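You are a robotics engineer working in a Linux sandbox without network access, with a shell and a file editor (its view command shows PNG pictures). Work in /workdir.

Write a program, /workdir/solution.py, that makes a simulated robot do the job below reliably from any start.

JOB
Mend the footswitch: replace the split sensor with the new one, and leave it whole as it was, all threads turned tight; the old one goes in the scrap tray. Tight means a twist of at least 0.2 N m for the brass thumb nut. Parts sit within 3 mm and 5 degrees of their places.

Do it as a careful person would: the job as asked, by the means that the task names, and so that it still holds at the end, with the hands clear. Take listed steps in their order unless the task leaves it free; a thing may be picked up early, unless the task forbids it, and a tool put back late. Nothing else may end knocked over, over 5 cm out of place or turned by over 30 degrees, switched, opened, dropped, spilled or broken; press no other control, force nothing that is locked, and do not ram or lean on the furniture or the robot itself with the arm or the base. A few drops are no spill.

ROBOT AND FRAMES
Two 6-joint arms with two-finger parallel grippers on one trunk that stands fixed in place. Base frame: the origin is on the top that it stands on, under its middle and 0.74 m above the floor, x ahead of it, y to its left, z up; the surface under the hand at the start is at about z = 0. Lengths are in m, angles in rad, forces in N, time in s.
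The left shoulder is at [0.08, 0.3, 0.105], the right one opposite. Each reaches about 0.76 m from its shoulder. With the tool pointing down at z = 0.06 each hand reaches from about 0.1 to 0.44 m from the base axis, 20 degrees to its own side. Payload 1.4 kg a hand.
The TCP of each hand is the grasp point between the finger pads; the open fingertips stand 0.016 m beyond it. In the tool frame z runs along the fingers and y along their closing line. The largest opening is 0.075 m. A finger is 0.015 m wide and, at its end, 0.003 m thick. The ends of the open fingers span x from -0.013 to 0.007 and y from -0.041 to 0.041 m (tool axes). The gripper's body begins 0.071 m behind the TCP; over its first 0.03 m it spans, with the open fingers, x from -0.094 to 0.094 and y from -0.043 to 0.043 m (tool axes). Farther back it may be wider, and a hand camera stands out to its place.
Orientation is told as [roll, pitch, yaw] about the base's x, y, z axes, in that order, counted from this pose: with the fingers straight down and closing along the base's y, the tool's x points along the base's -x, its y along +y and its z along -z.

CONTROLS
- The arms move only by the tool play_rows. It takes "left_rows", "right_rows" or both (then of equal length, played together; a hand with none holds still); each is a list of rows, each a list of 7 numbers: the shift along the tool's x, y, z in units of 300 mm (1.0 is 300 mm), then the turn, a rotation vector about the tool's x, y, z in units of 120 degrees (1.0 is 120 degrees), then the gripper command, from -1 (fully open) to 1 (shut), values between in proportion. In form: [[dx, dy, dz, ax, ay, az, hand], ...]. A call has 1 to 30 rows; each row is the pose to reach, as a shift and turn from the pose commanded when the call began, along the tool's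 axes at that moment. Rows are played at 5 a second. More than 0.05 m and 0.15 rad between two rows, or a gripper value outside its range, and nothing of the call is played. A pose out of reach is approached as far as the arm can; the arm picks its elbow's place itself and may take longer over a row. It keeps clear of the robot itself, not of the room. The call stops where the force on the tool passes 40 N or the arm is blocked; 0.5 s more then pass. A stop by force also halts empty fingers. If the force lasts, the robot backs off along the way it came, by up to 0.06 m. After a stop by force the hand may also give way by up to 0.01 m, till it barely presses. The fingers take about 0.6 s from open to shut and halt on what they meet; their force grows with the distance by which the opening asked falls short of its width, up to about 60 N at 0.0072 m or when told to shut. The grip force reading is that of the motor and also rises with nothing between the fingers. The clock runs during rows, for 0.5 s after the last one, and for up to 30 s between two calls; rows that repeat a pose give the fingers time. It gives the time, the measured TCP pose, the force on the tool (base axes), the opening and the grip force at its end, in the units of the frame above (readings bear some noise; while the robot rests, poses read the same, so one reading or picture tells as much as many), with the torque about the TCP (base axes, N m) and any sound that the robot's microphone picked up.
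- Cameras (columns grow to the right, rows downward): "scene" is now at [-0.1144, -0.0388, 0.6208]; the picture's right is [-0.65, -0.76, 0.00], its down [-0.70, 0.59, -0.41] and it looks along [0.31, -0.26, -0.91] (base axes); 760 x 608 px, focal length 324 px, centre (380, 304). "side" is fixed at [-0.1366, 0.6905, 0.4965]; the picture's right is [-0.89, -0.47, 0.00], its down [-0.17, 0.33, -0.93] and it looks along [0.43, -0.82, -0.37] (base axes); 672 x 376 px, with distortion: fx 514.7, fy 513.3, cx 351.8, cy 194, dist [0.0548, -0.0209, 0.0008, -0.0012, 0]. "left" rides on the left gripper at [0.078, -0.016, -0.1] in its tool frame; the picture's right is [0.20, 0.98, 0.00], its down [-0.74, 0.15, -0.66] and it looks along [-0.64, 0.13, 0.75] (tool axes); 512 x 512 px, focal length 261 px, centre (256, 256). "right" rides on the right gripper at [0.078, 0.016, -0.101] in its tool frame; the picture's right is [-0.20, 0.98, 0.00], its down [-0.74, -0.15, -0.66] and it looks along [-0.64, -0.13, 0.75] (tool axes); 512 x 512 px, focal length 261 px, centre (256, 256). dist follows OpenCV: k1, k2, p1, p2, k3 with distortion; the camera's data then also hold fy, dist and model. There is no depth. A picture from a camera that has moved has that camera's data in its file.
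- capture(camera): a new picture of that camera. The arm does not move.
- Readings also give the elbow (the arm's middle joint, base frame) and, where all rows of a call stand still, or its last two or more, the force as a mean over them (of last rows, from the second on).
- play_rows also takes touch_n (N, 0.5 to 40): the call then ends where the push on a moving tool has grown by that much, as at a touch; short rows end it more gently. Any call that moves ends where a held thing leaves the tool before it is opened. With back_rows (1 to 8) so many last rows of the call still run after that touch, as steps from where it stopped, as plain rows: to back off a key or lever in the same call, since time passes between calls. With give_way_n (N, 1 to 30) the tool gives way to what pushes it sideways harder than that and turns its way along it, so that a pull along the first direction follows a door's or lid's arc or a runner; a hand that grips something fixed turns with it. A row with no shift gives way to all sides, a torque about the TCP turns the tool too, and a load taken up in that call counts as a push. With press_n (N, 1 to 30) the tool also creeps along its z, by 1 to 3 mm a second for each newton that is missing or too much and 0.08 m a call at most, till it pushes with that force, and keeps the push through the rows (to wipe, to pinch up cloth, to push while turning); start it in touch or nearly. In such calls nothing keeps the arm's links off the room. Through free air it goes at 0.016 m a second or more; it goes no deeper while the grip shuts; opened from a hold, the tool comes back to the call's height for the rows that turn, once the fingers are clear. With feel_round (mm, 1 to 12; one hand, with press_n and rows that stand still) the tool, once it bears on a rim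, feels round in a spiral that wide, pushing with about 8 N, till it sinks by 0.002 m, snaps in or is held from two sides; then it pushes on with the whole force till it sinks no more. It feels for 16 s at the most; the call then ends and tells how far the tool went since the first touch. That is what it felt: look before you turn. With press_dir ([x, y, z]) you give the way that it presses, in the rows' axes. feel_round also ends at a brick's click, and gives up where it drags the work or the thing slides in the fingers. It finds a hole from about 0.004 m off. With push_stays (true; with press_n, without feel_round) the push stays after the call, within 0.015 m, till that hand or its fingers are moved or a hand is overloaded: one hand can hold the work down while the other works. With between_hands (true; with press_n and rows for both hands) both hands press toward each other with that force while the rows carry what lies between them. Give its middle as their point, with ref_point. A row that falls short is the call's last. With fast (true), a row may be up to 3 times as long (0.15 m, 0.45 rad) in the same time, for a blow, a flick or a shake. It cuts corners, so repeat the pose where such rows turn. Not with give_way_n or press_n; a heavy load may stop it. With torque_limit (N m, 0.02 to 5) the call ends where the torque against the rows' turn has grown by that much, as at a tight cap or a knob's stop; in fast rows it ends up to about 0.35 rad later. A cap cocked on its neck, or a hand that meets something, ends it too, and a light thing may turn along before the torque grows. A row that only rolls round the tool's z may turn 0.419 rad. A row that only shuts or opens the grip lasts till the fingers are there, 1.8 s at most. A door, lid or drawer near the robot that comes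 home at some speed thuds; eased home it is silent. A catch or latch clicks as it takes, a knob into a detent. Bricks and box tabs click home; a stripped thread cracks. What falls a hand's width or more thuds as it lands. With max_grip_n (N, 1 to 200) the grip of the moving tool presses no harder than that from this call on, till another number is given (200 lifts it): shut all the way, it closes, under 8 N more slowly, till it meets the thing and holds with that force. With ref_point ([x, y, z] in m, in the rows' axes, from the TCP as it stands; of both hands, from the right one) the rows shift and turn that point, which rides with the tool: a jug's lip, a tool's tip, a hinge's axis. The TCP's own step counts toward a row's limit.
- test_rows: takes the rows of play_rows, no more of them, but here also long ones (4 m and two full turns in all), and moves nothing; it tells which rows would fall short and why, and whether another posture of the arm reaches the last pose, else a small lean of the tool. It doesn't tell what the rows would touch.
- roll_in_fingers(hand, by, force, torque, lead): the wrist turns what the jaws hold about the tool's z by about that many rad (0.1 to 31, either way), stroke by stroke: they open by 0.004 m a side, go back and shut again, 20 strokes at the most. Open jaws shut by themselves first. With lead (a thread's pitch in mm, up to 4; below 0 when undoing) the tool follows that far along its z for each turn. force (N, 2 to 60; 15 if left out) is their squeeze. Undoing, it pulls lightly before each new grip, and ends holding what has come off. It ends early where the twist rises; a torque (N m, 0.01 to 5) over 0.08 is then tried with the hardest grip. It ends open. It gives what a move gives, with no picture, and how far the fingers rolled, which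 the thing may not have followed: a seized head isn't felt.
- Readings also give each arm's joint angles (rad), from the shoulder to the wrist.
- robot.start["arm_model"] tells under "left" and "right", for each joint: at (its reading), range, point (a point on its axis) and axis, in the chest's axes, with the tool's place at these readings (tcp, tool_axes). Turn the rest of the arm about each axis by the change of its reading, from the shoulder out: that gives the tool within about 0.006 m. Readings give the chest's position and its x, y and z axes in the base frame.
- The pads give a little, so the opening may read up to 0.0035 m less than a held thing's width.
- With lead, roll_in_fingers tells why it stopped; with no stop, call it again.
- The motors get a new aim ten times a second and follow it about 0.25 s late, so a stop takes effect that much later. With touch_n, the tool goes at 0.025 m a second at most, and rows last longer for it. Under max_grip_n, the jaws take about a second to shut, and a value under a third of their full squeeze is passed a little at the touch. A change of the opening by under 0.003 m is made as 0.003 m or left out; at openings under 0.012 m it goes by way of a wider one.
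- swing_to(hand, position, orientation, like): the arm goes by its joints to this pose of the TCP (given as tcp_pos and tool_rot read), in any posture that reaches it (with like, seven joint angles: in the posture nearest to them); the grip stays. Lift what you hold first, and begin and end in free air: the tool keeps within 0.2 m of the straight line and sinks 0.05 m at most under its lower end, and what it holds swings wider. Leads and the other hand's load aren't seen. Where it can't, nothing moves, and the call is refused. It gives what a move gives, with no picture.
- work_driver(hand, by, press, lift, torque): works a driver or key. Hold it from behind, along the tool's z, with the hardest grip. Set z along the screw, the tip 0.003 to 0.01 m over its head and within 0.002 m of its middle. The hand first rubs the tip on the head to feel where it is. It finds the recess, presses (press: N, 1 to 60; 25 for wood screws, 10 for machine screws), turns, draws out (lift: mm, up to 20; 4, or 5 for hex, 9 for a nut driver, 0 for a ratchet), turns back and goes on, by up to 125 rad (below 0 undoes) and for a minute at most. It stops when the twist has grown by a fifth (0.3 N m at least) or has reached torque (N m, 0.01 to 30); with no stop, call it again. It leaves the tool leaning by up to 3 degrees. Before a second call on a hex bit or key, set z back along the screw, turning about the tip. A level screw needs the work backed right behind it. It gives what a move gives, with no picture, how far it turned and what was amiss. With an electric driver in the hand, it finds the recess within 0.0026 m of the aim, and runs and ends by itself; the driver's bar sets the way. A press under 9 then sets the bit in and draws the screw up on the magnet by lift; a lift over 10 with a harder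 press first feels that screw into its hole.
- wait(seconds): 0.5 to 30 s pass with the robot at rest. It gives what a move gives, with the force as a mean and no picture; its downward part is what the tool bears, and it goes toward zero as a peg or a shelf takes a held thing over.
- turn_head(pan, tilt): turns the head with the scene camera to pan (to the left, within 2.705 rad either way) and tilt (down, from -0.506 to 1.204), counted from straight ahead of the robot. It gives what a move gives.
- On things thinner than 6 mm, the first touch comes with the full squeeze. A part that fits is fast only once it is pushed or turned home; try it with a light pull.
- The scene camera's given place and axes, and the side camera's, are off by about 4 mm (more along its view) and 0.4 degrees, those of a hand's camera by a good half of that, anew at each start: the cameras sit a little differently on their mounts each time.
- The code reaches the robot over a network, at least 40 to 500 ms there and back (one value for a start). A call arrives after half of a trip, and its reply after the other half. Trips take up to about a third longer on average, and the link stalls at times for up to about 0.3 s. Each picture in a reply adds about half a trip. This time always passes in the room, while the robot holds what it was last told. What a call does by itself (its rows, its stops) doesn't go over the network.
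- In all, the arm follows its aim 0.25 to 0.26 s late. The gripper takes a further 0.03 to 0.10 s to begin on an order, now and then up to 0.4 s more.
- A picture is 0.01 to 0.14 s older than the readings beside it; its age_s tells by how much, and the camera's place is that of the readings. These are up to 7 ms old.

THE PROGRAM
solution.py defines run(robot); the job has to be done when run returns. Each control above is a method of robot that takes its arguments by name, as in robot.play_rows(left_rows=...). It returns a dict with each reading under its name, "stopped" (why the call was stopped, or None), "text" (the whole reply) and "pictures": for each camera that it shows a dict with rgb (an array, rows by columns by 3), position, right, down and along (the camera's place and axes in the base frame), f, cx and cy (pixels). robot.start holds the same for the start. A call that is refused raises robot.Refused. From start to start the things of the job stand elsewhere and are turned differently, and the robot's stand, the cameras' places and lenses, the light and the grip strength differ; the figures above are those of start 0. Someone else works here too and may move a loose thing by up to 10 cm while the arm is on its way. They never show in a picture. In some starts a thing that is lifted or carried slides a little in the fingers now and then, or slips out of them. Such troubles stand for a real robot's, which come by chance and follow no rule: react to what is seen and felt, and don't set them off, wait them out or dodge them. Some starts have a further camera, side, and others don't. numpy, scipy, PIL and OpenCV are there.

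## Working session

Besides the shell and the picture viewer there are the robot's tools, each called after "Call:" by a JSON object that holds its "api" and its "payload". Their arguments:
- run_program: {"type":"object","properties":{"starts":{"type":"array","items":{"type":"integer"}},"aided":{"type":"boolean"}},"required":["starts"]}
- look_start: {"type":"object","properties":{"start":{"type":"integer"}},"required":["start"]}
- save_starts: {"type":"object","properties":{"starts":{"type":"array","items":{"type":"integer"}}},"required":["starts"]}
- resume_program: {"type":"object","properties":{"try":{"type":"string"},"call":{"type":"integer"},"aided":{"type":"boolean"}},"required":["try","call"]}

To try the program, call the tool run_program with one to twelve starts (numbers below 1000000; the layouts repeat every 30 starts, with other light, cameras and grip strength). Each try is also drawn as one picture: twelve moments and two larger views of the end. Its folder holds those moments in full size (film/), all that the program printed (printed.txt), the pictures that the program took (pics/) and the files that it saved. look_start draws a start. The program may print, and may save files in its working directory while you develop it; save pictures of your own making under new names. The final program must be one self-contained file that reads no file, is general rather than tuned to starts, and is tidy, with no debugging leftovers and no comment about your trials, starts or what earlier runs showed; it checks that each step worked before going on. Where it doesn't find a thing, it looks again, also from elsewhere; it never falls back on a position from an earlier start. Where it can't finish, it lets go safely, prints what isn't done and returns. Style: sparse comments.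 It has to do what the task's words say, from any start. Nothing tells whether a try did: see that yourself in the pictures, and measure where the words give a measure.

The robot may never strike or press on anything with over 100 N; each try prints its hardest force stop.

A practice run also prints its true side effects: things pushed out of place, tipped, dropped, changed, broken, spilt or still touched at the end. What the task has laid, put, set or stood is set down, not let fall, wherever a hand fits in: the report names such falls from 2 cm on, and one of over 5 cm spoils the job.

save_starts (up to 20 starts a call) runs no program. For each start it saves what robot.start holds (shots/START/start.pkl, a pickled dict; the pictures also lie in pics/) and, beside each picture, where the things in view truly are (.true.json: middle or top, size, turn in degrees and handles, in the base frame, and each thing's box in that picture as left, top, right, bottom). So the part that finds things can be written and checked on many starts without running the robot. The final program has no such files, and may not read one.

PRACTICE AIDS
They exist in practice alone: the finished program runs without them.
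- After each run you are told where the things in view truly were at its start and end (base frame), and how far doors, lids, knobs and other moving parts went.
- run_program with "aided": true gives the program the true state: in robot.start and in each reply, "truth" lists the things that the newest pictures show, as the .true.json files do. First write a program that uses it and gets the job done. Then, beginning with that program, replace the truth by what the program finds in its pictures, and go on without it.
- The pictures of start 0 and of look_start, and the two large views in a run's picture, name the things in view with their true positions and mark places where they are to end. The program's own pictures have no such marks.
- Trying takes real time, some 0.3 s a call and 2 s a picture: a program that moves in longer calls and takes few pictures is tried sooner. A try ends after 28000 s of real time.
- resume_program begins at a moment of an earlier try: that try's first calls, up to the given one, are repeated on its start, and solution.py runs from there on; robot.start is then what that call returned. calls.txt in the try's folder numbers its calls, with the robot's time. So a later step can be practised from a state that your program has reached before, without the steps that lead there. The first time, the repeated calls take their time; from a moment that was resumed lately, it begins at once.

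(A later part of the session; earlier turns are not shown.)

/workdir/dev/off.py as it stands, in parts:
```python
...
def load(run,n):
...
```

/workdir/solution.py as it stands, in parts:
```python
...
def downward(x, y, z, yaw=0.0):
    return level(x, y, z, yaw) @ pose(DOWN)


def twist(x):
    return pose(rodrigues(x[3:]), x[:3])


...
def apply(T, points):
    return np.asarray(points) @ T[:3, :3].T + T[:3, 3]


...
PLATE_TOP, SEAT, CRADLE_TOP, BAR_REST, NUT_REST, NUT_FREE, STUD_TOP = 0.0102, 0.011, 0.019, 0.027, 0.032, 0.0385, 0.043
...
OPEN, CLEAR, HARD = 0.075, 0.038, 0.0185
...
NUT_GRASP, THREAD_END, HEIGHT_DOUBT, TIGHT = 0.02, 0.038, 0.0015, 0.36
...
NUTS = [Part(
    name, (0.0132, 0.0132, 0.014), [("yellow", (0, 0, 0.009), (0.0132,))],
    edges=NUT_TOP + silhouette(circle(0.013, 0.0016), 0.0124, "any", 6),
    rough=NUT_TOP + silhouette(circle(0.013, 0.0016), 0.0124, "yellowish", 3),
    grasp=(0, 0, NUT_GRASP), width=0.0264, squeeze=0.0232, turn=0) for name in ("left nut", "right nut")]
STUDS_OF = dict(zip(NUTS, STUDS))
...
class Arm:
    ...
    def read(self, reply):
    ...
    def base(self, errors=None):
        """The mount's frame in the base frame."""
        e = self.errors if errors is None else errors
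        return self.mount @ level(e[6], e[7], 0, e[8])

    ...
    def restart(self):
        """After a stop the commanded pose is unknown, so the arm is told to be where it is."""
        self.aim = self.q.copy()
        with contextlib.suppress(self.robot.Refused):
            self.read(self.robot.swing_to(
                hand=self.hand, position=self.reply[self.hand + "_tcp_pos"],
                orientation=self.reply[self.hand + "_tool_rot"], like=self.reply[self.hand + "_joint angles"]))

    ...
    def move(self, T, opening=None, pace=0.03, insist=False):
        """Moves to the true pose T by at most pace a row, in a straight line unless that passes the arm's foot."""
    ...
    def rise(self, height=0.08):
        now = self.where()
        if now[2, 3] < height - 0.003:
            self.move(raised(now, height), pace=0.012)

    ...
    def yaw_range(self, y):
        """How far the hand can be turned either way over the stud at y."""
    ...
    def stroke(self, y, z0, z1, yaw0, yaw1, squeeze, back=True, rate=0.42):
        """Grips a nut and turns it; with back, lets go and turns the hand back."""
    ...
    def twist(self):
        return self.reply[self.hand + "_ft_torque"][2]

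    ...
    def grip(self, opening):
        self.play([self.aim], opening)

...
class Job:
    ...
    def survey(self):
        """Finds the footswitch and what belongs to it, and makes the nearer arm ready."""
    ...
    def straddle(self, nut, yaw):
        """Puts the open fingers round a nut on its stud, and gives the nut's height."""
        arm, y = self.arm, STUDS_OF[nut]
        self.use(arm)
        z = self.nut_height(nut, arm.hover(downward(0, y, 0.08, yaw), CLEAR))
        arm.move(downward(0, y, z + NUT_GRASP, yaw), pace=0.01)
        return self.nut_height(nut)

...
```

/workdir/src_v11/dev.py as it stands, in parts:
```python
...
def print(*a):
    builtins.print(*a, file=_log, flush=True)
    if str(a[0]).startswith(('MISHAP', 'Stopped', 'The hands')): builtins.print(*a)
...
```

Call:
{"api": "run_program", "payload": {"starts": [200,201,202,203,204,205,206,207,208,209,210,211]}}

```text
start 200: the program ran to its end; ended at 510 s after 296 calls; force stops 0; side effects: none; picture: runs/044_start200/film.png
truly, at the start (base frame, m): sensor middle [0.268, 0.025, 0.008], turned 159.0 degrees; red pressure bar middle [0.257, -0.29, 0.037], turned -90.0 degrees; brass thumb nut middle [0.257, -0.193, 0.039], turned -90.0 degrees; brass thumb nut middle [0.257, -0.387, 0.039], turned -90.0 degrees; split sensor middle [0.257, -0.29, 0.019], turned -90.0 degrees; scrap tray top [0.208, -0.547, 0.004], turned -93.0 degrees; yellow lead middle [0.344, 0.29, 0.003]; red lead middle [0.344, 0.36, 0.003]; green lead middle [0.344, 0.22, 0.003]; sensor mount middle [0.257, -0.29, 0.022], turned -90.0 degrees; teal t-shirt middle [0.53, -0.166, 0.046], its own corners (two of the hem, then the upper outer ends) [[0.629, -0.209, 0.002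], [0.597, -0.19, 0.002], [0.627, -0.127, 0.031], [0.626, -0.14, 0.004]], the middle of its top edge [0.472, -0.145, 0.079], 13% lying open; yellow jack plug middle [0.217, 0.312, 0.007], turned -96.0 degrees; yellow jack plug middle [0.217, 0.268, 0.007], turned -114.0 degrees; red jack plug middle [0.217, 0.338, 0.007], turned -95.0 degrees; green jack plug middle [0.217, 0.242, 0.007], turned -111.0 degrees; red jack plug middle [0.217, 0.382, 0.007], turned -95.0 degrees
truly, at the end (base frame, m): sensor middle [0.256, -0.29, 0.019], turned 90.0 degrees; red pressure bar middle [0.256, -0.289, 0.037], turned -90.0 degrees; brass thumb nut middle [0.256, -0.193, 0.039], turned -120.0 degrees; brass thumb nut middle [0.256, -0.387, 0.039], turned -103.0 degrees; split sensor middle [0.208, -0.554, 0.012], turned -90.0 degrees; scrap tray top [0.208, -0.547, 0.004], turned -93.0 degrees; yellow lead middle [0.344, 0.29, 0.003]; red lead middle [0.344, 0.36, 0.003]; green lead middle [0.344, 0.22, 0.003]; sensor mount middle [0.256, -0.29, 0.022], turned -90.0 degrees; yellow jack plug middle [0.217, 0.312, 0.007], turned -96.0 degrees; yellow jack plug middle [0.217, 0.268, 0.007], turned -114.0 degrees; red jack plug middle [0.217, 0.338, 0.007], turned -95.0 degrees; green jack plug middle [0.217, 0.242, 0.007], turned -111.0 degrees; red jack plug middle [0.217, 0.382, 0.007], turned -95.0 degrees; green jack plug middle [0.217, 0.198, 0.007], turned -101.0 degrees

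start 201: the program ran to its end; ended at 617 s after 353 calls; force stops 0; side effects: none; picture: runs/044_start201/film.png
truly, at the start (base frame, m): sensor middle [0.277, 0.048, 0.008], turned -95.0 degrees; red pressure bar middle [0.257, -0.29, 0.037], turned -90.0 degrees; brass thumb nut middle [0.257, -0.193, 0.039], turned -90.0 degrees; brass thumb nut middle [0.257, -0.387, 0.039], turned -90.0 degrees; split sensor middle [0.257, -0.29, 0.019], turned -90.0 degrees; scrap tray top [0.206, -0.559, 0.004], turned -113.0 degrees; yellow lead middle [0.344, 0.29, 0.003]; red lead middle [0.344, 0.36, 0.003]; green lead middle [0.344, 0.22, 0.003]; sensor mount middle [0.257, -0.29, 0.022], turned -90.0 degrees; teal t-shirt middle [0.53, -0.166, 0.046], its own corners (two of the hem, then the upper outer ends) [[0.629, -0.209, 0.002], [0.597, -0.19, 0.002], [0.627, -0.127, 0.031], [0.626, -0.14, 0.004]], the middle of its top edge [0.472, -0.145, 0.079], 13% lying open; yellow jack plug middle [0.217, 0.312, 0.007], turned -96.0 degrees; yellow jack plug middle [0.217, 0.268, 0.007], turned -114.0 degrees; red jack plug middle [0.217, 0.338, 0.007], turned -95.0 degrees; green jack plug middle [0.217, 0.242, 0.007], turned -111.0 degrees; red jack plug middle [0.217, 0.382, 0.007], turned -95.0 degrees
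truly, at the end (base frame, m): sensor middle [0.257, -0.291, 0.019], turned -90.0 degrees; red pressure bar middle [0.256, -0.289, 0.037], turned -89.0 degrees; brass thumb nut middle [0.256, -0.193, 0.039], turned -153.0 degrees; brass thumb nut middle [0.257, -0.387, 0.039], turned -140.0 degrees; split sensor middle [0.199, -0.574, 0.012], turned -114.0 degrees; scrap tray top [0.206, -0.559, 0.004], turned -113.0 degrees; yellow lead middle [0.344, 0.29, 0.003]; sensor mount middle [0.256, -0.29, 0.022], turned -90.0 degrees; red lead middle [0.344, 0.36, 0.003]; green lead middle [0.344, 0.22, 0.003]; yellow jack plug middle [0.217, 0.312, 0.007], turned -96.0 degrees; yellow jack plug middle [0.217, 0.268, 0.007], turned -114.0 degrees; red jack plug middle [0.217, 0.338, 0.007], turned -95.0 degrees; green jack plug middle [0.217, 0.242, 0.007], turned -111.0 degrees; red jack plug middle [0.217, 0.382, 0.007], turned -95.0 degrees; green jack plug middle [0.217, 0.198, 0.007], turned -101.0 degrees

start 202: the program ran to its end; ended at 612 s after 327 calls; force stops 0; side effects: none; picture: runs/044_start202/film.png
truly, at the start (base frame, m): sensor middle [0.236, -0.045, 0.008], turned -100.0 degrees; red pressure bar middle [0.257, -0.29, 0.037], turned -90.0 degrees; brass thumb nut middle [0.257, -0.193, 0.039], turned -90.0 degrees; brass thumb nut middle [0.257, -0.387, 0.039], turned -90.0 degrees; split sensor middle [0.257, -0.29, 0.019], turned -90.0 degrees; scrap tray top [0.232, -0.545, 0.004], turned -104.0 degrees; yellow lead middle [0.344, 0.29, 0.003]; red lead middle [0.344, 0.36, 0.003]; green lead middle [0.344, 0.22, 0.003]; teal t-shirt middle [0.53, -0.166, 0.046], its own corners (two of the hem, then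 the upper outer ends) [[0.629, -0.209, 0.002], [0.597, -0.19, 0.002], [0.627, -0.127, 0.031], [0.626, -0.14, 0.004]], the middle of its top edge [0.472, -0.145, 0.079], 13% lying open; sensor mount middle [0.257, -0.29, 0.022], turned -90.0 degrees; yellow jack plug middle [0.217, 0.312, 0.007], turned -96.0 degrees; yellow jack plug middle [0.217, 0.268, 0.007], turned -114.0 degrees; red jack plug middle [0.217, 0.338, 0.007], turned -95.0 degrees; green jack plug middle [0.217, 0.242, 0.007], turned -111.0 degrees; red jack plug middle [0.217, 0.382, 0.007], turned -95.0 degrees
truly, at the end (base frame, m): sensor middle [0.256, -0.29, 0.019], turned -90.0 degrees; red pressure bar middle [0.256, -0.291, 0.037], turned -90.0 degrees; brass thumb nut middle [0.256, -0.193, 0.039], turned -113.0 degrees; brass thumb nut middle [0.256, -0.387, 0.039], turned -107.0 degrees; split sensor middle [0.227, -0.551, 0.012], turned -102.0 degrees; scrap tray top [0.232, -0.545, 0.004], turned -104.0 degrees; yellow lead middle [0.344, 0.29, 0.003]; sensor mount middle [0.256, -0.29, 0.022], turned -90.0 degrees; red lead middle [0.344, 0.36, 0.003]; green lead middle [0.344, 0.22, 0.003]; yellow jack plug middle [0.217, 0.312, 0.007], turned -96.0 degrees; yellow jack plug middle [0.217, 0.268, 0.007], turned -114.0 degrees; red jack plug middle [0.217, 0.338, 0.007], turned -95.0 degrees; green jack plug middle [0.217, 0.242, 0.007], turned -111.0 degrees; scrap tray middle [0.232, -0.545, 0.014], turned -104.0 degrees; red jack plug middle [0.217, 0.382, 0.007], turned -95.0 degrees

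start 203: the program ran to its end; ended at 625 s after 349 calls; force stops 0; side effects: none; picture: runs/044_start203/film.png
truly, at the start (base frame, m): sensor middle [0.211, 0.354, 0.008], turned 16.0 degrees; red pressure bar middle [0.207, 0.06, 0.037], turned -90.0 degrees; brass thumb nut middle [0.207, 0.157, 0.039], turned -90.0 degrees; brass thumb nut middle [0.207, -0.037, 0.039], turned -90.0 degrees; split sensor middle [0.207, 0.06, 0.019], turned -90.0 degrees; scrap tray top [0.21, -0.224, 0.004], turned -78.0 degrees; footswitch leaflet middle [0.495, -0.238, 0.133], turned -91.0 degrees; teal t-shirt middle [0.48, 0.184, 0.046], its own corners (two of the hem, then the upper outer ends) [[0.579, 0.141, 0.002], [0.547, 0.16, 0.002], [0.577, 0.223, 0.031], [0.576, 0.21, 0.004]], the middle of its top edge [0.422, 0.205, 0.079], 13% lying open; scrap tray middle [0.21, -0.224, 0.014], turned -78.0 degrees; blue lead middle [0.294, -0.545, 0.003]; green lead middle [0.294, 0.57, 0.003]; sensor mount middle [0.207, 0.06, 0.022], turned -90.0 degrees; blue jack plug middle [0.167, -0.523, 0.007], turned 94.0 degrees; green jack plug middle [0.167, 0.548, 0.007], turned -101.0 degrees; blue jack plug middle [0.167, -0.567, 0.007], turned -94.0 degrees; yellow lead middle [0.294, 0.64, 0.003]
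truly, at the end (base frame, m): sensor middle [0.207, 0.061, 0.019], turned -90.0 degrees; red pressure bar middle [0.206, 0.061, 0.037], turned -90.0 degrees; brass thumb nut middle [0.206, 0.157, 0.039], turned -66.0 degrees; brass thumb nut middle [0.207, -0.037, 0.039], turned -126.0 degrees; split sensor middle [0.211, -0.223, 0.012], turned -78.0 degrees; scrap tray top [0.21, -0.224, 0.004], turned -78.0 degrees; scrap tray middle [0.21, -0.224, 0.014], turned -78.0 degrees; blue lead middle [0.294, -0.545, 0.003]; blue jack plug middle [0.167, -0.523, 0.007], turned 94.0 degrees; green lead middle [0.294, 0.57, 0.003]; blue jack plug middle [0.167, -0.567, 0.007], turned -94.0 degrees; footswitch leaflet middle [0.495, -0.238, 0.133], turned -91.0 degrees; teal t-shirt middle [0.48, 0.184, 0.046], its own corners (two of the hem, then the upper outer ends) [[0.579, 0.141, 0.002], [0.547, 0.16, 0.002], [0.577, 0.223, 0.031], [0.576, 0.21, 0.004]], the middle of its top edge [0.422, 0.205, 0.079], 13% lying open; yellow lead middle [0.294, 0.64, 0.003]; sensor mount middle [0.206, 0.06, 0.022], turned -90.0 degrees; empty drink can middle [0.002, -0.12, 0.058], turned -15.0 degrees

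start 204: the program ran to its end; ended at 581 s after 342 calls; force stops 0; side effects: none; picture: runs/044_start204/film.png
truly, at the start (base frame, m): sensor middle [0.234, -0.023, 0.008], turned -29.0 degrees; red pressure bar middle [0.257, -0.34, 0.037], turned -90.0 degrees; brass thumb nut middle [0.257, -0.243, 0.039], turned -90.0 degrees; brass thumb nut middle [0.257, -0.437, 0.039], turned -90.0 degrees; split sensor middle [0.257, -0.34, 0.019], turned -90.0 degrees; scrap tray top [0.259, -0.617, 0.004], turned -102.0 degrees; red lead middle [0.344, 0.31, 0.003]; yellow lead middle [0.344, 0.24, 0.003]; teal t-shirt middle [0.53, -0.216, 0.046], its own corners (two of the hem, then the upper outer ends) [[0.629, -0.259, 0.002], [0.597, -0.24, 0.002], [0.627, -0.177, 0.031], [0.626, -0.19, 0.004]], the middle of its top edge [0.472, -0.195, 0.079], 13% lying open; green lead middle [0.344, 0.17, 0.003]; sensor mount middle [0.257, -0.34, 0.022], turned -90.0 degrees; red jack plug middle [0.217, 0.288, 0.007], turned -95.0 degrees; yellow jack plug middle [0.217, 0.262, 0.007], turned -96.0 degrees; red jack plug middle [0.217, 0.332, 0.007], turned -95.0 degrees; yellow jack plug middle [0.217, 0.218, 0.007], turned -114.0 degrees; green jack plug middle [0.217, 0.192, 0.007], turned -111.0 degrees
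truly, at the end (base frame, m): sensor middle [0.255, -0.339, 0.019], turned -90.0 degrees; red pressure bar middle [0.256, -0.341, 0.037], turned -90.0 degrees; brass thumb nut middle [0.256, -0.243, 0.039], turned -142.0 degrees; brass thumb nut middle [0.256, -0.437, 0.039], turned -163.0 degrees; split sensor middle [0.26, -0.615, 0.012], turned -102.0 degrees; scrap tray top [0.259, -0.617, 0.004], turned -102.0 degrees; sensor mount middle [0.256, -0.34, 0.022], turned -90.0 degrees; red lead middle [0.344, 0.31, 0.003]; yellow lead middle [0.344, 0.24, 0.003]; green lead middle [0.344, 0.17, 0.003]; red jack plug middle [0.217, 0.288, 0.007], turned -95.0 degrees; yellow jack plug middle [0.217, 0.262, 0.007], turned -96.0 degrees; red jack plug middle [0.217, 0.332, 0.007], turned -95.0 degrees; yellow jack plug middle [0.217, 0.218, 0.007], turned -114.0 degrees; green jack plug middle [0.217, 0.192, 0.007], turned -111.0 degrees; green jack plug middle [0.217, 0.148, 0.007], turned -101.0 degrees

start 205: the program ran to its end; ended at 560 s after 326 calls; force stops 0; side effects: none; picture: runs/044_start205/film.png
truly, at the start (base frame, m): sensor middle [0.252, -0.025, 0.008], turned -87.0 degrees; red pressure bar middle [0.257, -0.29, 0.037], turned -90.0 degrees; brass thumb nut middle [0.257, -0.193, 0.039], turned -90.0 degrees; brass thumb nut middle [0.257, -0.387, 0.039], turned -90.0 degrees; split sensor middle [0.257, -0.29, 0.019], turned -90.0 degrees; scrap tray top [0.246, -0.566, 0.004], turned -95.0 degrees; yellow lead middle [0.344, 0.29, 0.003]; red lead middle [0.344, 0.36, 0.003]; green lead middle [0.344, 0.22, 0.003]; sensor mount middle [0.257, -0.29, 0.022], turned -90.0 degrees; teal t-shirt middle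 [0.53, -0.166, 0.046], its own corners (two of the hem, then the upper outer ends) [[0.629, -0.209, 0.002], [0.597, -0.19, 0.002], [0.627, -0.127, 0.031], [0.626, -0.14, 0.004]], the middle of its top edge [0.472, -0.145, 0.079], 13% lying open; yellow jack plug middle [0.217, 0.312, 0.007], turned -96.0 degrees; yellow jack plug middle [0.217, 0.268, 0.007], turned -114.0 degrees; red jack plug middle [0.217, 0.338, 0.007], turned -95.0 degrees; green jack plug middle [0.217, 0.242, 0.007], turned -111.0 degrees; red jack plug middle [0.217, 0.382, 0.007], turned -95.0 degrees
truly, at the end (base frame, m): sensor middle [0.256, -0.291, 0.019], turned -90.0 degrees; red pressure bar middle [0.256, -0.291, 0.037], turned -90.0 degrees; brass thumb nut middle [0.256, -0.193, 0.039], turned -151.0 degrees; brass thumb nut middle [0.257, -0.387, 0.039], turned -141.0 degrees; split sensor middle [0.243, -0.572, 0.012], turned -94.0 degrees; scrap tray top [0.246, -0.566, 0.004], turned -95.0 degrees; yellow lead middle [0.344, 0.29, 0.003]; sensor mount middle [0.256, -0.29, 0.022], turned -90.0 degrees; red lead middle [0.344, 0.36, 0.003]; green lead middle [0.344, 0.22, 0.003]; yellow jack plug middle [0.217, 0.312, 0.007], turned -96.0 degrees; yellow jack plug middle [0.217, 0.268, 0.007], turned -114.0 degrees; red jack plug middle [0.217, 0.338, 0.007], turned -95.0 degrees; green jack plug middle [0.217, 0.242, 0.007], turned -111.0 degrees; red jack plug middle [0.217, 0.382, 0.007], turned -95.0 degrees; green jack plug middle [0.217, 0.198, 0.007], turned -101.0 degrees

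start 206: the program ran to its end; ended at 736 s after 399 calls; force stops 0; side effects: none; picture: runs/044_start206/film.png
truly, at the start (base frame, m): sensor middle [0.188, 0.378, 0.008], turned -167.0 degrees; red pressure bar middle [0.207, 0.06, 0.037], turned -90.0 degrees; brass thumb nut middle [0.207, 0.157, 0.039], turned -90.0 degrees; brass thumb nut middle [0.207, -0.037, 0.039], turned -90.0 degrees; split sensor middle [0.207, 0.06, 0.019], turned -90.0 degrees; scrap tray top [0.199, -0.209, 0.004], turned -110.0 degrees; footswitch leaflet middle [0.491, -0.167, 0.133], turned -78.0 degrees; teal t-shirt middle [0.48, 0.184, 0.046], its own corners (two of the hem, then the upper outer ends) [[0.579, 0.141, 0.002], [0.547, 0.16, 0.002], [0.577, 0.223, 0.031], [0.576, 0.21, 0.004]], the middle of its top edge [0.422, 0.205, 0.079], 13% lying open; scrap tray middle [0.199, -0.209, 0.014], turned -110.0 degrees; blue lead middle [0.294, -0.545, 0.003]; green lead middle [0.294, 0.57, 0.003]; sensor mount middle [0.207, 0.06, 0.022], turned -90.0 degrees; blue jack plug middle [0.167, -0.523, 0.007], turned 94.0 degrees; green jack plug middle [0.167, 0.548, 0.007], turned -101.0 degrees; blue jack plug middle [0.167, -0.567, 0.007], turned -94.0 degrees; yellow lead middle [0.294, 0.64, 0.003]
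truly, at the end (base frame, m): sensor middle [0.206, 0.061, 0.019], turned 90.0 degrees; red pressure bar middle [0.206, 0.061, 0.037], turned -90.0 degrees; brass thumb nut middle [0.207, 0.157, 0.039], turned -98.0 degrees; brass thumb nut middle [0.207, -0.037, 0.039], turned 77.0 degrees; split sensor middle [0.198, -0.211, 0.012], turned -110.0 degrees; scrap tray top [0.199, -0.209, 0.004], turned -110.0 degrees; scrap tray middle [0.199, -0.209, 0.014], turned -110.0 degrees; blue lead middle [0.294, -0.545, 0.003]; blue jack plug middle [0.167, -0.523, 0.007], turned 94.0 degrees; green lead middle [0.294, 0.57, 0.003]; blue jack plug middle [0.167, -0.567, 0.007], turned -94.0 degrees; green jack plug middle [0.167, 0.592, 0.007], turned -111.0 degrees; footswitch leaflet middle [0.491, -0.167, 0.133], turned -78.0 degrees; teal t-shirt middle [0.48, 0.184, 0.046], its own corners (two of the hem, then the upper outer ends) [[0.579, 0.141, 0.002], [0.547, 0.16, 0.002], [0.577, 0.223, 0.031], [0.576, 0.21, 0.004]], the middle of its top edge [0.422, 0.205, 0.079], 13% lying open; yellow jack plug middle [0.167, 0.618, 0.007], turned -114.0 degrees; sensor mount middle [0.207, 0.06, 0.022], turned -90.0 degrees

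start 207: the program ran to its end; ended at 627 s after 313 calls; force stops 0; side effects: none; picture: runs/044_start207/film.png
truly, at the start (base frame, m): sensor middle [0.277, -0.085, 0.008], turned -157.0 degrees; red pressure bar middle [0.257, -0.29, 0.037], turned -90.0 degrees; brass thumb nut middle [0.257, -0.193, 0.039], turned -90.0 degrees; brass thumb nut middle [0.257, -0.387, 0.039], turned -90.0 degrees; split sensor middle [0.257, -0.29, 0.019], turned -90.0 degrees; scrap tray top [0.201, -0.574, 0.004], turned -101.0 degrees; yellow lead middle [0.344, 0.29, 0.003]; red lead middle [0.344, 0.36, 0.003]; green lead middle [0.344, 0.22, 0.003]; sensor mount middle [0.257, -0.29, 0.022], turned -90.0 degrees; teal t-shirt middle [0.53, -0.166, 0.046], its own corners (two of the hem, then the upper outer ends) [[0.629, -0.209, 0.002], [0.597, -0.19, 0.002], [0.627, -0.127, 0.031], [0.626, -0.14, 0.004]], the middle of its top edge [0.472, -0.145, 0.079], 13% lying open; yellow jack plug middle [0.217, 0.312, 0.007], turned -96.0 degrees; yellow jack plug middle [0.217, 0.268, 0.007], turned -114.0 degrees; red jack plug middle [0.217, 0.338, 0.007], turned -95.0 degrees; green jack plug middle [0.217, 0.242, 0.007], turned -111.0 degrees; red jack plug middle [0.217, 0.382, 0.007], turned -95.0 degrees
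truly, at the end (base frame, m): sensor middle [0.256, -0.29, 0.019], turned -90.0 degrees; red pressure bar middle [0.256, -0.29, 0.037], turned -90.0 degrees; brass thumb nut middle [0.256, -0.193, 0.039], turned -110.0 degrees; brass thumb nut middle [0.257, -0.387, 0.039], turned -105.0 degrees; split sensor middle [0.203, -0.565, 0.012], turned -102.0 degrees; scrap tray top [0.201, -0.574, 0.004], turned -101.0 degrees; yellow lead middle [0.344, 0.29, 0.003]; sensor mount middle [0.256, -0.29, 0.022], turned -90.0 degrees; red lead middle [0.344, 0.36, 0.003]; green lead middle [0.344, 0.22, 0.003]; yellow jack plug middle [0.217, 0.312, 0.007], turned -96.0 degrees; yellow jack plug middle [0.217, 0.268, 0.007], turned -114.0 degrees; red jack plug middle [0.217, 0.338, 0.007], turned -95.0 degrees; green jack plug middle [0.217, 0.242, 0.007], turned -111.0 degrees; red jack plug middle [0.217, 0.382, 0.007], turned -95.0 degrees; green jack plug middle [0.217, 0.198, 0.007], turned -101.0 degrees

start 208: the program ran to its end; ended at 540 s after 329 calls; force stops 0; side effects: none; picture: runs/044_start208/film.png
truly, at the start (base frame, m): sensor middle [0.271, 0.031, 0.008], turned -35.0 degrees; red pressure bar middle [0.257, -0.29, 0.037], turned -90.0 degrees; brass thumb nut middle [0.257, -0.193, 0.039], turned -90.0 degrees; brass thumb nut middle [0.257, -0.387, 0.039], turned -90.0 degrees; split sensor middle [0.257, -0.29, 0.019], turned -90.0 degrees; scrap tray top [0.21, -0.554, 0.004], turned -93.0 degrees; yellow lead middle [0.344, 0.29, 0.003]; red lead middle [0.344, 0.36, 0.003]; green lead middle [0.344, 0.22, 0.003]; sensor mount middle [0.257, -0.29, 0.022], turned -90.0 degrees; teal t-shirt middle [0.53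, -0.166, 0.046], its own corners (two of the hem, then the upper outer ends) [[0.629, -0.209, 0.002], [0.597, -0.19, 0.002], [0.627, -0.127, 0.031], [0.626, -0.14, 0.004]], the middle of its top edge [0.472, -0.145, 0.079], 13% lying open; yellow jack plug middle [0.217, 0.312, 0.007], turned -96.0 degrees; yellow jack plug middle [0.217, 0.268, 0.007], turned -114.0 degrees; red jack plug middle [0.217, 0.338, 0.007], turned -95.0 degrees; green jack plug middle [0.217, 0.242, 0.007], turned -111.0 degrees; red jack plug middle [0.217, 0.382, 0.007], turned -95.0 degrees
truly, at the end (base frame, m): sensor middle [0.256, -0.29, 0.019], turned -90.0 degrees; red pressure bar middle [0.255, -0.29, 0.037], turned -90.0 degrees; brass thumb nut middle [0.257, -0.193, 0.039], turned -151.0 degrees; brass thumb nut middle [0.256, -0.387, 0.039], turned -141.0 degrees; split sensor middle [0.193, -0.553, 0.012], turned -86.0 degrees; scrap tray top [0.195, -0.558, 0.004], turned -88.0 degrees; yellow lead middle [0.344, 0.29, 0.003]; sensor mount middle [0.256, -0.29, 0.022], turned -90.0 degrees; red lead middle [0.344, 0.36, 0.003]; green lead middle [0.344, 0.22, 0.003]; yellow jack plug middle [0.217, 0.312, 0.007], turned -96.0 degrees; yellow jack plug middle [0.217, 0.268, 0.007], turned -114.0 degrees; red jack plug middle [0.217, 0.338, 0.007], turned -95.0 degrees; green jack plug middle [0.217, 0.242, 0.007], turned -111.0 degrees; red jack plug middle [0.217, 0.382, 0.007], turned -95.0 degrees; green jack plug middle [0.217, 0.198, 0.007], turned -101.0 degrees

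start 209: the program ran to its end; ended at 600 s after 362 calls; force stops 0; side effects: none; picture: runs/044_start209/film.png
truly, at the start (base frame, m): sensor middle [0.201, 0.369, 0.008], turned -118.0 degrees; red pressure bar middle [0.207, 0.06, 0.037], turned -90.0 degrees; brass thumb nut middle [0.207, 0.157, 0.039], turned -90.0 degrees; brass thumb nut middle [0.207, -0.037, 0.039], turned -90.0 degrees; split sensor middle [0.207, 0.06, 0.019], turned -90.0 degrees; scrap tray top [0.198, -0.218, 0.004], turned -94.0 degrees; teal t-shirt middle [0.48, 0.184, 0.046], its own corners (two of the hem, then the upper outer ends) [[0.579, 0.141, 0.002], [0.547, 0.16, 0.002], [0.577, 0.223, 0.031], [0.576, 0.21, 0.004]], the middle of its top edge [0.422, 0.205, 0.079], 13% lying open; scrap tray middle [0.198, -0.218, 0.014], turned -94.0 degrees; footswitch leaflet middle [0.439, -0.166, 0.133], turned -99.0 degrees; blue lead middle [0.294, -0.545, 0.003]; blue jack plug middle [0.167, -0.523, 0.007], turned 94.0 degrees; green lead middle [0.294, 0.57, 0.003]; blue jack plug middle [0.167, -0.567, 0.007], turned -94.0 degrees; sensor mount middle [0.207, 0.06, 0.022], turned -90.0 degrees; green jack plug middle [0.167, 0.548, 0.007], turned -101.0 degrees; empty drink can middle [0.002, -0.12, 0.058], turned -15.0 degrees
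truly, at the end (base frame, m): sensor middle [0.206, 0.061, 0.019], turned 90.0 degrees; red pressure bar middle [0.206, 0.061, 0.037], turned -90.0 degrees; brass thumb nut middle [0.206, 0.157, 0.039], turned -65.0 degrees; brass thumb nut middle [0.207, -0.037, 0.039], turned 17.0 degrees; split sensor middle [0.215, -0.218, 0.012], turned -95.0 degrees; scrap tray top [0.198, -0.218, 0.004], turned -94.0 degrees; scrap tray middle [0.198, -0.218, 0.014], turned -94.0 degrees; blue lead middle [0.294, -0.545, 0.003]; footswitch leaflet middle [0.439, -0.166, 0.133], turned -99.0 degrees; blue jack plug middle [0.167, -0.523, 0.007], turned 94.0 degrees; green lead middle [0.294, 0.57, 0.003]; green jack plug middle [0.167, 0.548, 0.007], turned -101.0 degrees; blue jack plug middle [0.167, -0.567, 0.007], turned -94.0 degrees; green jack plug middle [0.167, 0.592, 0.007], turned -111.0 degrees; teal t-shirt middle [0.48, 0.184, 0.046], its own corners (two of the hem, then the upper outer ends) [[0.579, 0.141, 0.002], [0.547, 0.16, 0.002], [0.577, 0.223, 0.031], [0.576, 0.21, 0.004]], the middle of its top edge [0.422, 0.205, 0.079], 13% lying open; yellow jack plug middle [0.167, 0.618, 0.007], turned -114.0 degrees

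start 210: the program ran to its end; ended at 539 s after 317 calls; force stops 0; side effects: none; picture: runs/044_start210/film.png
truly, at the start (base frame, m): sensor middle [0.256, 0.031, 0.008], turned 166.0 degrees; red pressure bar middle [0.257, -0.29, 0.037], turned -90.0 degrees; brass thumb nut middle [0.257, -0.193, 0.039], turned -90.0 degrees; brass thumb nut middle [0.257, -0.387, 0.039], turned -90.0 degrees; split sensor middle [0.257, -0.29, 0.019], turned -90.0 degrees; scrap tray top [0.225, -0.55, 0.004], turned -101.0 degrees; yellow lead middle [0.344, 0.29, 0.003]; red lead middle [0.344, 0.36, 0.003]; green lead middle [0.344, 0.22, 0.003]; sensor mount middle [0.257, -0.29, 0.022], turned -90.0 degrees; teal t-shirt middle [0.53, -0.166, 0.046], its own corners (two of the hem, then the upper outer ends) [[0.629, -0.209, 0.002], [0.597, -0.19, 0.002], [0.627, -0.127, 0.031], [0.626, -0.14, 0.004]], the middle of its top edge [0.472, -0.145, 0.079], 13% lying open; yellow jack plug middle [0.217, 0.312, 0.007], turned -96.0 degrees; yellow jack plug middle [0.217, 0.268, 0.007], turned -114.0 degrees; red jack plug middle [0.217, 0.338, 0.007], turned -95.0 degrees; green jack plug middle [0.217, 0.242, 0.007], turned -111.0 degrees; red jack plug middle [0.217, 0.382, 0.007], turned -95.0 degrees
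truly, at the end (base frame, m): sensor middle [0.256, -0.289, 0.019], turned 90.0 degrees; red pressure bar middle [0.256, -0.29, 0.037], turned -90.0 degrees; brass thumb nut middle [0.256, -0.193, 0.039], turned -145.0 degrees; brass thumb nut middle [0.256, -0.387, 0.039], turned -107.0 degrees; split sensor middle [0.224, -0.551, 0.012], turned -98.0 degrees; scrap tray top [0.225, -0.55, 0.004], turned -101.0 degrees; yellow lead middle [0.344, 0.29, 0.003]; red lead middle [0.344, 0.36, 0.003]; sensor mount middle [0.256, -0.29, 0.022], turned -90.0 degrees; green lead middle [0.344, 0.22, 0.003]; yellow jack plug middle [0.217, 0.312, 0.007], turned -96.0 degrees; yellow jack plug middle [0.217, 0.268, 0.007], turned -114.0 degrees; red jack plug middle [0.217, 0.338, 0.007], turned -95.0 degrees; green jack plug middle [0.217, 0.242, 0.007], turned -111.0 degrees; scrap tray middle [0.225, -0.55, 0.014], turned -101.0 degrees; red jack plug middle [0.217, 0.382, 0.007], turned -95.0 degrees

start 211: the program ran to its end; ended at 535 s after 331 calls; force stops 0; side effects: none; picture: runs/044_start211/film.png
truly, at the start (base frame, m): sensor middle [0.249, -0.09, 0.008], turned 161.0 degrees; red pressure bar middle [0.257, -0.29, 0.037], turned -90.0 degrees; brass thumb nut middle [0.257, -0.193, 0.039], turned -90.0 degrees; brass thumb nut middle [0.257, -0.387, 0.039], turned -90.0 degrees; split sensor middle [0.257, -0.29, 0.019], turned -90.0 degrees; scrap tray top [0.219, -0.568, 0.004], turned -72.0 degrees; yellow lead middle [0.344, 0.29, 0.003]; red lead middle [0.344, 0.36, 0.003]; green lead middle [0.344, 0.22, 0.003]; sensor mount middle [0.257, -0.29, 0.022], turned -90.0 degrees; teal t-shirt middle [0.53, -0.166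, 0.046], its own corners (two of the hem, then the upper outer ends) [[0.629, -0.209, 0.002], [0.597, -0.19, 0.002], [0.627, -0.127, 0.031], [0.626, -0.14, 0.004]], the middle of its top edge [0.472, -0.145, 0.079], 13% lying open; yellow jack plug middle [0.217, 0.312, 0.007], turned -96.0 degrees; yellow jack plug middle [0.217, 0.268, 0.007], turned -114.0 degrees; red jack plug middle [0.217, 0.338, 0.007], turned -95.0 degrees; green jack plug middle [0.217, 0.242, 0.007], turned -111.0 degrees; red jack plug middle [0.217, 0.382, 0.007], turned -95.0 degrees
truly, at the end (base frame, m): sensor middle [0.256, -0.29, 0.019], turned 90.0 degrees; red pressure bar middle [0.256, -0.29, 0.037], turned -90.0 degrees; brass thumb nut middle [0.256, -0.193, 0.039], turned -122.0 degrees; brass thumb nut middle [0.256, -0.387, 0.039], turned -118.0 degrees; split sensor middle [0.221, -0.569, 0.012], turned -70.0 degrees; scrap tray top [0.219, -0.568, 0.004], turned -72.0 degrees; yellow lead middle [0.344, 0.29, 0.003]; red lead middle [0.344, 0.36, 0.003]; green lead middle [0.344, 0.22, 0.003]; sensor mount middle [0.256, -0.29, 0.022], turned -90.0 degrees; yellow jack plug middle [0.217, 0.312, 0.007], turned -96.0 degrees; yellow jack plug middle [0.217, 0.268, 0.007], turned -114.0 degrees; red jack plug middle [0.217, 0.338, 0.007], turned -95.0 degrees; green jack plug middle [0.217, 0.242, 0.007], turned -111.0 degrees; red jack plug middle [0.217, 0.382, 0.007], turned -95.0 degrees; green jack plug middle [0.217, 0.198, 0.007], turned -101.0 degrees
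```

View /workdir/runs/044_start206/film.png

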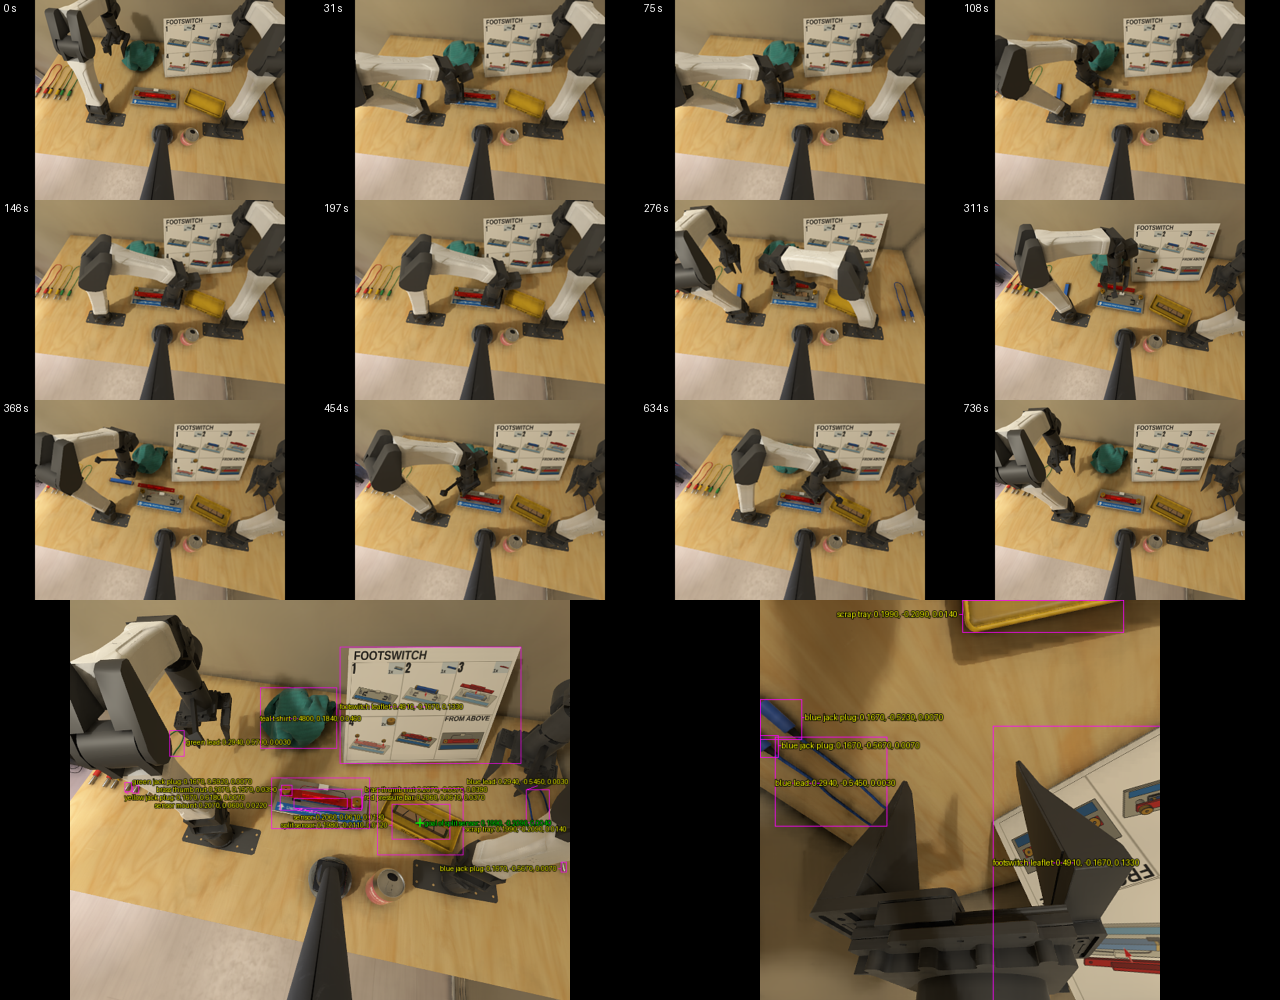

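```bash
cd /workdir && cat runs/044_*/printed.txt | head; ls runs/044_start206 runs/044_start206/film; tail -12 runs/044_start206/calls.txt | cut -c1-200; cat dev/tight.py; python3 dev/tight.py 041; python3 dev/tight.py 043
```

```text
runs/044_start206:
calls.txt
film
film.png
pics
printed.txt
solution.py

runs/044_start206/film:
00_0s.png
01_31s.png
02_75s.png
03_108s.png
04_146s.png
05_197s.png
06_276s.png
07_311s.png
08_368s.png
09_454s.png
10_634s.png
11_736s.png
388 720.2 s play_rows
389 721.6 s play_rows
390 723.0 s play_rows
391 724.4 s play_rows
392 725.9 s play_rows
393 727.0 s play_rows
394 728.4 s play_rows
395 728.7 s capture
396 730.2 s play_rows
397 731.4 s play_rows
398 735.0 s play_rows
399 736.0 s play_rows
import sys,re,glob
for d in sorted(glob.glob('runs/%s_*'%sys.argv[1])):
    L=open(d+'/log.txt').read().split('\n'); out=[]; seg=[]
    for l in L:
        if l.startswith('=== checkpoint'):
            n=l.split()[2]
            if n in('nut0','nut1'):
                ms=[float(m.group(1)) for m in (re.search(r' M (-?[\d.]+) G',x) for x in seg) if m]
                out.append('%s %s'%(n,sorted(ms)[-3:]))
            seg=[]
        else: seg.append(l)
    F=max(max(abs(float(v)) for v in m.group(1).split(',')) for m in (re.search(r' F \[([^\]]*)\]',x) for x in L) if m)
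    print(d[5:],*out,'Fmax',F,'tumbled',sum('tumbled' in l for l in L),'miss',[l.split()[1] for l in L if l.startswith('  miss')], [l for l in L if l.startswith('MISHAP')])
041_start108 nut0 [0.28, 0.36, 0.58] nut1 [0.25, 0.34, 0.58] Fmax 8.6 tumbled 18 miss ['2.37', '1.55', '1.24', '0.18', '2.52', '1.26', '1.25', '1.74', '2.11', '0.71', '0.95', '1.02', '0.69', '0.8', '0.22'] ['MISHAP the left nut slipped out', 'MISHAP the left nut had fallen over', 'MISHAP the right nut slipped out', 'MISHAP the right nut slipped out', 'MISHAP the right nut had fallen over', 'MISHAP the right nut had fallen over', 'MISHAP the right nut had fallen over', 'MISHAP the left nut slipped out', 'MISHAP the right nut slipped out']
041_start113 nut0 [0.19, 0.34, 0.42] nut1 [0.36, 0.39, 0.45] Fmax 12.1 tumbled 21 miss ['0.48', '2.11', '0.32', '1.63', '1.65', '0.26', '1.3', '0.44', '1.09', '1.29', '0.99', '0.44'] ['MISHAP the left nut slipped out', 'MISHAP the left nut slipped out', 'MISHAP the left nut had fallen over', 'MISHAP the right nut slipped out', 'MISHAP the right nut had fallen over', 'MISHAP the left nut slipped out', 'MISHAP the left nut slipped out', 'MISHAP the right nut slipped out', 'MISHAP the fingers missed the right nut', 'MISHAP the fingers missed the right nut', 'MISHAP the fingers missed the right nut', 'MISHAP the fingers missed the right nut', 'MISHAP the right nut had fallen over']
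041_start131 nut0 [0.28, 0.33, 0.44] nut1 [0.09, 0.32, 0.49] Fmax 9.6 tumbled 6 miss ['2.37', '0.72', '1.93', '0.41', '0.29', '1.92', '0.71'] ['MISHAP the left nut slipped out', 'MISHAP the left nut slipped out', 'MISHAP the left nut had fallen over', 'MISHAP the right nut slipped out', 'MISHAP the right nut is on its stud', 'MISHAP the left nut slipped out', 'MISHAP the right nut slipped out']
041_start160 nut0 [0.28, 0.37, 0.46] nut1 [0.21, 0.29, 0.44] Fmax 9.5 tumbled 2 miss ['2.01', '0.75', '1.51', '1.31', '0.3', '0.74', '0.26'] ['MISHAP the left nut slipped out', 'MISHAP the left nut had fallen over', 'MISHAP the right nut slipped out', 'MISHAP the left nut slipped out', 'MISHAP the left nut slipped out', 'MISHAP the left nut is on its stud', 'MISHAP the right nut slipped out']
043_start108 nut0 [0.24, 0.31, 0.4] nut1 [0.13, 0.31, 0.4] Fmax 7.6 tumbled 4 miss ['1.37', '0.86', '0.97', '0.59', '2.24', '1.12', '2.03', '1.65', '1.35', '1.79', '1.88', '0.9', '0.68', '1.67', '0.99', '1.0', '0.66'] ['MISHAP the bar slipped out', 'MISHAP the bar had fallen over', 'MISHAP the split sensor slipped out', 'MISHAP the new sensor slipped out', 'MISHAP the new sensor had fallen over', 'MISHAP the new sensor had fallen over', 'MISHAP the new sensor had fallen over', 'MISHAP the left arm was stopped', 'MISHAP the new sensor slipped out', 'MISHAP the new sensor had fallen over', 'MISHAP the new sensor slipped out', 'MISHAP the new sensor had fallen over', 'MISHAP the new sensor had fallen over', 'MISHAP the bar slipped out', 'MISHAP the bar slipped out']
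043_start138 nut0 [0.3, 0.37, 0.49] nut1 [0.26, 0.35, 0.42] Fmax 6.9 tumbled 0 miss ['2.66', '2.27', '1.18', '0.62', '1.47', '0.6', '1.64', '0.71', '1.11', '0.99', '1.65', '1.22', '0.96'] ['MISHAP the bar slipped out', 'MISHAP the split sensor slipped out', 'MISHAP the new sensor slipped out', 'MISHAP the new sensor had fallen over', 'MISHAP the new sensor had fallen over', 'MISHAP the bar slipped out']
043_start160 nut0 [0.33, 0.36, 0.53] nut1 [0.36, 0.39, 0.46] Fmax 10.5 tumbled 0 miss ['0.51', '2.82', '2.8', '3.22', '1.53', '0.76', '1.79', '0.89', '1.17', '1.38', '0.25', '2.59', '1.04', '2.39', '2.02', '0.2'] ['MISHAP the bar slipped out', 'MISHAP the split sensor slipped out', 'MISHAP the new sensor slipped out', 'MISHAP the bar slipped out']
043_start178 nut0 [0.28, 0.29, 0.54] nut1 [0.3, 0.38, 0.45] Fmax 16.7 tumbled 6 miss ['1.43', '1.43', '1.23', '1.03', '2.05', '2.1', '1.29', '1.14', '1.86', '1.01', '2.33', '1.34', '0.88', '0.71', '1.82', '0.26', '0.86', '0.15'] ['MISHAP the bar slipped out', 'MISHAP the bar slipped out', 'MISHAP the bar had fallen over', 'MISHAP the split sensor slipped out', 'MISHAP the split sensor slipped out', 'MISHAP the new sensor slipped out', 'MISHAP the new sensor had fallen over', 'MISHAP the bar slipped out']
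```

Call:
{"api": "save_starts", "payload": {"starts": [206,209,200]}}

```text
shots/206: start.pkl, pics/000_scene.true.json, pics/000_right.true.json, pics/000_left.true.json, pics/000_side.true.json
shots/209: start.pkl, pics/000_scene.true.json, pics/000_right.true.json, pics/000_left.true.json, pics/000_side.true.json
shots/200: start.pkl, pics/000_scene.true.json, pics/000_right.true.json, pics/000_left.true.json, pics/000_side.true.json
```

```bash
cd /workdir && cat > dev/probe_tail.py <<'E'

import pickle
class W:
    def __init__(s, r, start): s._r, s.start = r, start
    def __getattr__(s, n): return getattr(s._r, n)
def run(robot):
    job = Job(W(robot, pickle.load(open('/workdir/shots/%d/start.pkl' % START, 'rb'))))
    r = robot.wait(seconds=0.5)
    for a in job.arms:
        a.read(r); a.restart()
    job.survey(); arm = job.arm
    for nut, way in zip(NUTS, WAYS):
        y = STUDS_OF[nut]; low, high = arm.yaw_range(y); yaw = (low + high) / 2; z = NUT_REST + NUT_GRASP
        job.straddle(nut, yaw - 0.2 * way); arm.move(downward(0, y, z, yaw)); free = arm.twist()
        arm.grip(HARD); out = []
        def true():
            L = [t for t in robot.capture(camera=arm.hand)['truth'] if t['name'] == 'brass thumb nut']
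            return min(L, key=lambda t: abs(t['centre'][1] - apply(arm.base(), [0, y, 0])[1]))['yaw']
        y0 = true()
        for k in range(14):
            arm.stroke(y, z, z, yaw, yaw + 0.035 * way, HARD, back=False); yaw += 0.035 * way
            out.append('%.2f:%d' % (arm.twist() - free, true() - y0))
            if abs(arm.twist()) > 0.65: break
        print(nut.name, 'tightening' if way < 0 else 'loosening', 'free-air twist', free, 'twist:turn', *out)
        arm.grip(CLEAR); arm.rise()
E
probe(){ { cat final_v1.py; echo "START=$1; WAYS=$2"; cat dev/probe_tail.py; } > solution.py; }; probe 206 "(-1,-1)"; python3 -m py_compile solution.py; ls shots/206
```

```text
pics
start.pkl
```

Call:
{"api": "resume_program", "payload": {"try": "044_start206", "call": 399, "aided": true}}

```text
start 206: the program ran to its end; ended at 813 s after 68 calls; force stops 0; side effects: none; picture: runs/046_start206/film.png
truly, at the start (base frame, m): sensor middle [0.188, 0.378, 0.008], turned -167.0 degrees; red pressure bar middle [0.207, 0.06, 0.037], turned -90.0 degrees; brass thumb nut middle [0.207, 0.157, 0.039], turned -90.0 degrees; brass thumb nut middle [0.207, -0.037, 0.039], turned -90.0 degrees; split sensor middle [0.207, 0.06, 0.019], turned -90.0 degrees; scrap tray top [0.199, -0.209, 0.004], turned -110.0 degrees; footswitch leaflet middle [0.491, -0.167, 0.133], turned -78.0 degrees; teal t-shirt middle [0.48, 0.184, 0.046], its own corners (two of the hem, then the upper outer ends) [[0.579, 0.141, 0.002], [0.547, 0.16, 0.002], [0.577, 0.223, 0.031], [0.576, 0.21, 0.004]], the middle of its top edge [0.422, 0.205, 0.079], 13% lying open; scrap tray middle [0.199, -0.209, 0.014], turned -110.0 degrees; blue lead middle [0.294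, -0.545, 0.003]; green lead middle [0.294, 0.57, 0.003]; sensor mount middle [0.207, 0.06, 0.022], turned -90.0 degrees; blue jack plug middle [0.167, -0.523, 0.007], turned 94.0 degrees; green jack plug middle [0.167, 0.548, 0.007], turned -101.0 degrees; blue jack plug middle [0.167, -0.567, 0.007], turned -94.0 degrees; yellow lead middle [0.294, 0.64, 0.003]
truly, at the end (base frame, m): sensor middle [0.206, 0.061, 0.019], turned 90.0 degrees; red pressure bar middle [0.206, 0.061, 0.037], turned -90.0 degrees; brass thumb nut middle [0.207, 0.157, 0.039], turned -103.0 degrees; brass thumb nut middle [0.207, -0.037, 0.039], turned 72.0 degrees; split sensor middle [0.198, -0.211, 0.012], turned -110.0 degrees; scrap tray top [0.199, -0.209, 0.004], turned -110.0 degrees; sensor mount middle [0.207, 0.06, 0.022], turned -90.0 degrees; scrap tray middle [0.199, -0.209, 0.014], turned -110.0 degrees; blue lead middle [0.294, -0.545, 0.003]; empty drink can middle [0.002, -0.12, 0.058], turned -15.0 degrees; blue jack plug middle [0.167, -0.523, 0.007], turned 94.0 degrees; blue jack plug middle [0.167, -0.567, 0.007], turned -94.0 degrees; footswitch leaflet middle [0.491, -0.167, 0.133], turned -78.0 degrees; teal t-shirt middle [0.48, 0.184, 0.046], its own corners (two of the hem, then the upper outer ends) [[0.579, 0.141, 0.002], [0.547, 0.16, 0.002], [0.577, 0.223, 0.031], [0.576, 0.21, 0.004]], the middle of its top edge [0.422, 0.205, 0.079], 13% lying open
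left nut tightening free-air twist 0.0 twist:turn 0.19:0 0.31:0 0.37:0 0.28:-1 0.25:-1 0.14:-1 0.07:-1 0.15:-1 0.28:-1 0.38:-1 0.53:-1 0.54:-2 0.58:-3 0.58:-5
right nut tightening free-air twist 0.03 twist:turn 0.21:0 0.43:-1 0.48:-2 0.47:-4 0.63:-5
```

```bash
cd /workdir && cp final_v1.py solution.py && cmp solution.py runs/044_start206/solution.py
```

```text
(no output)
```

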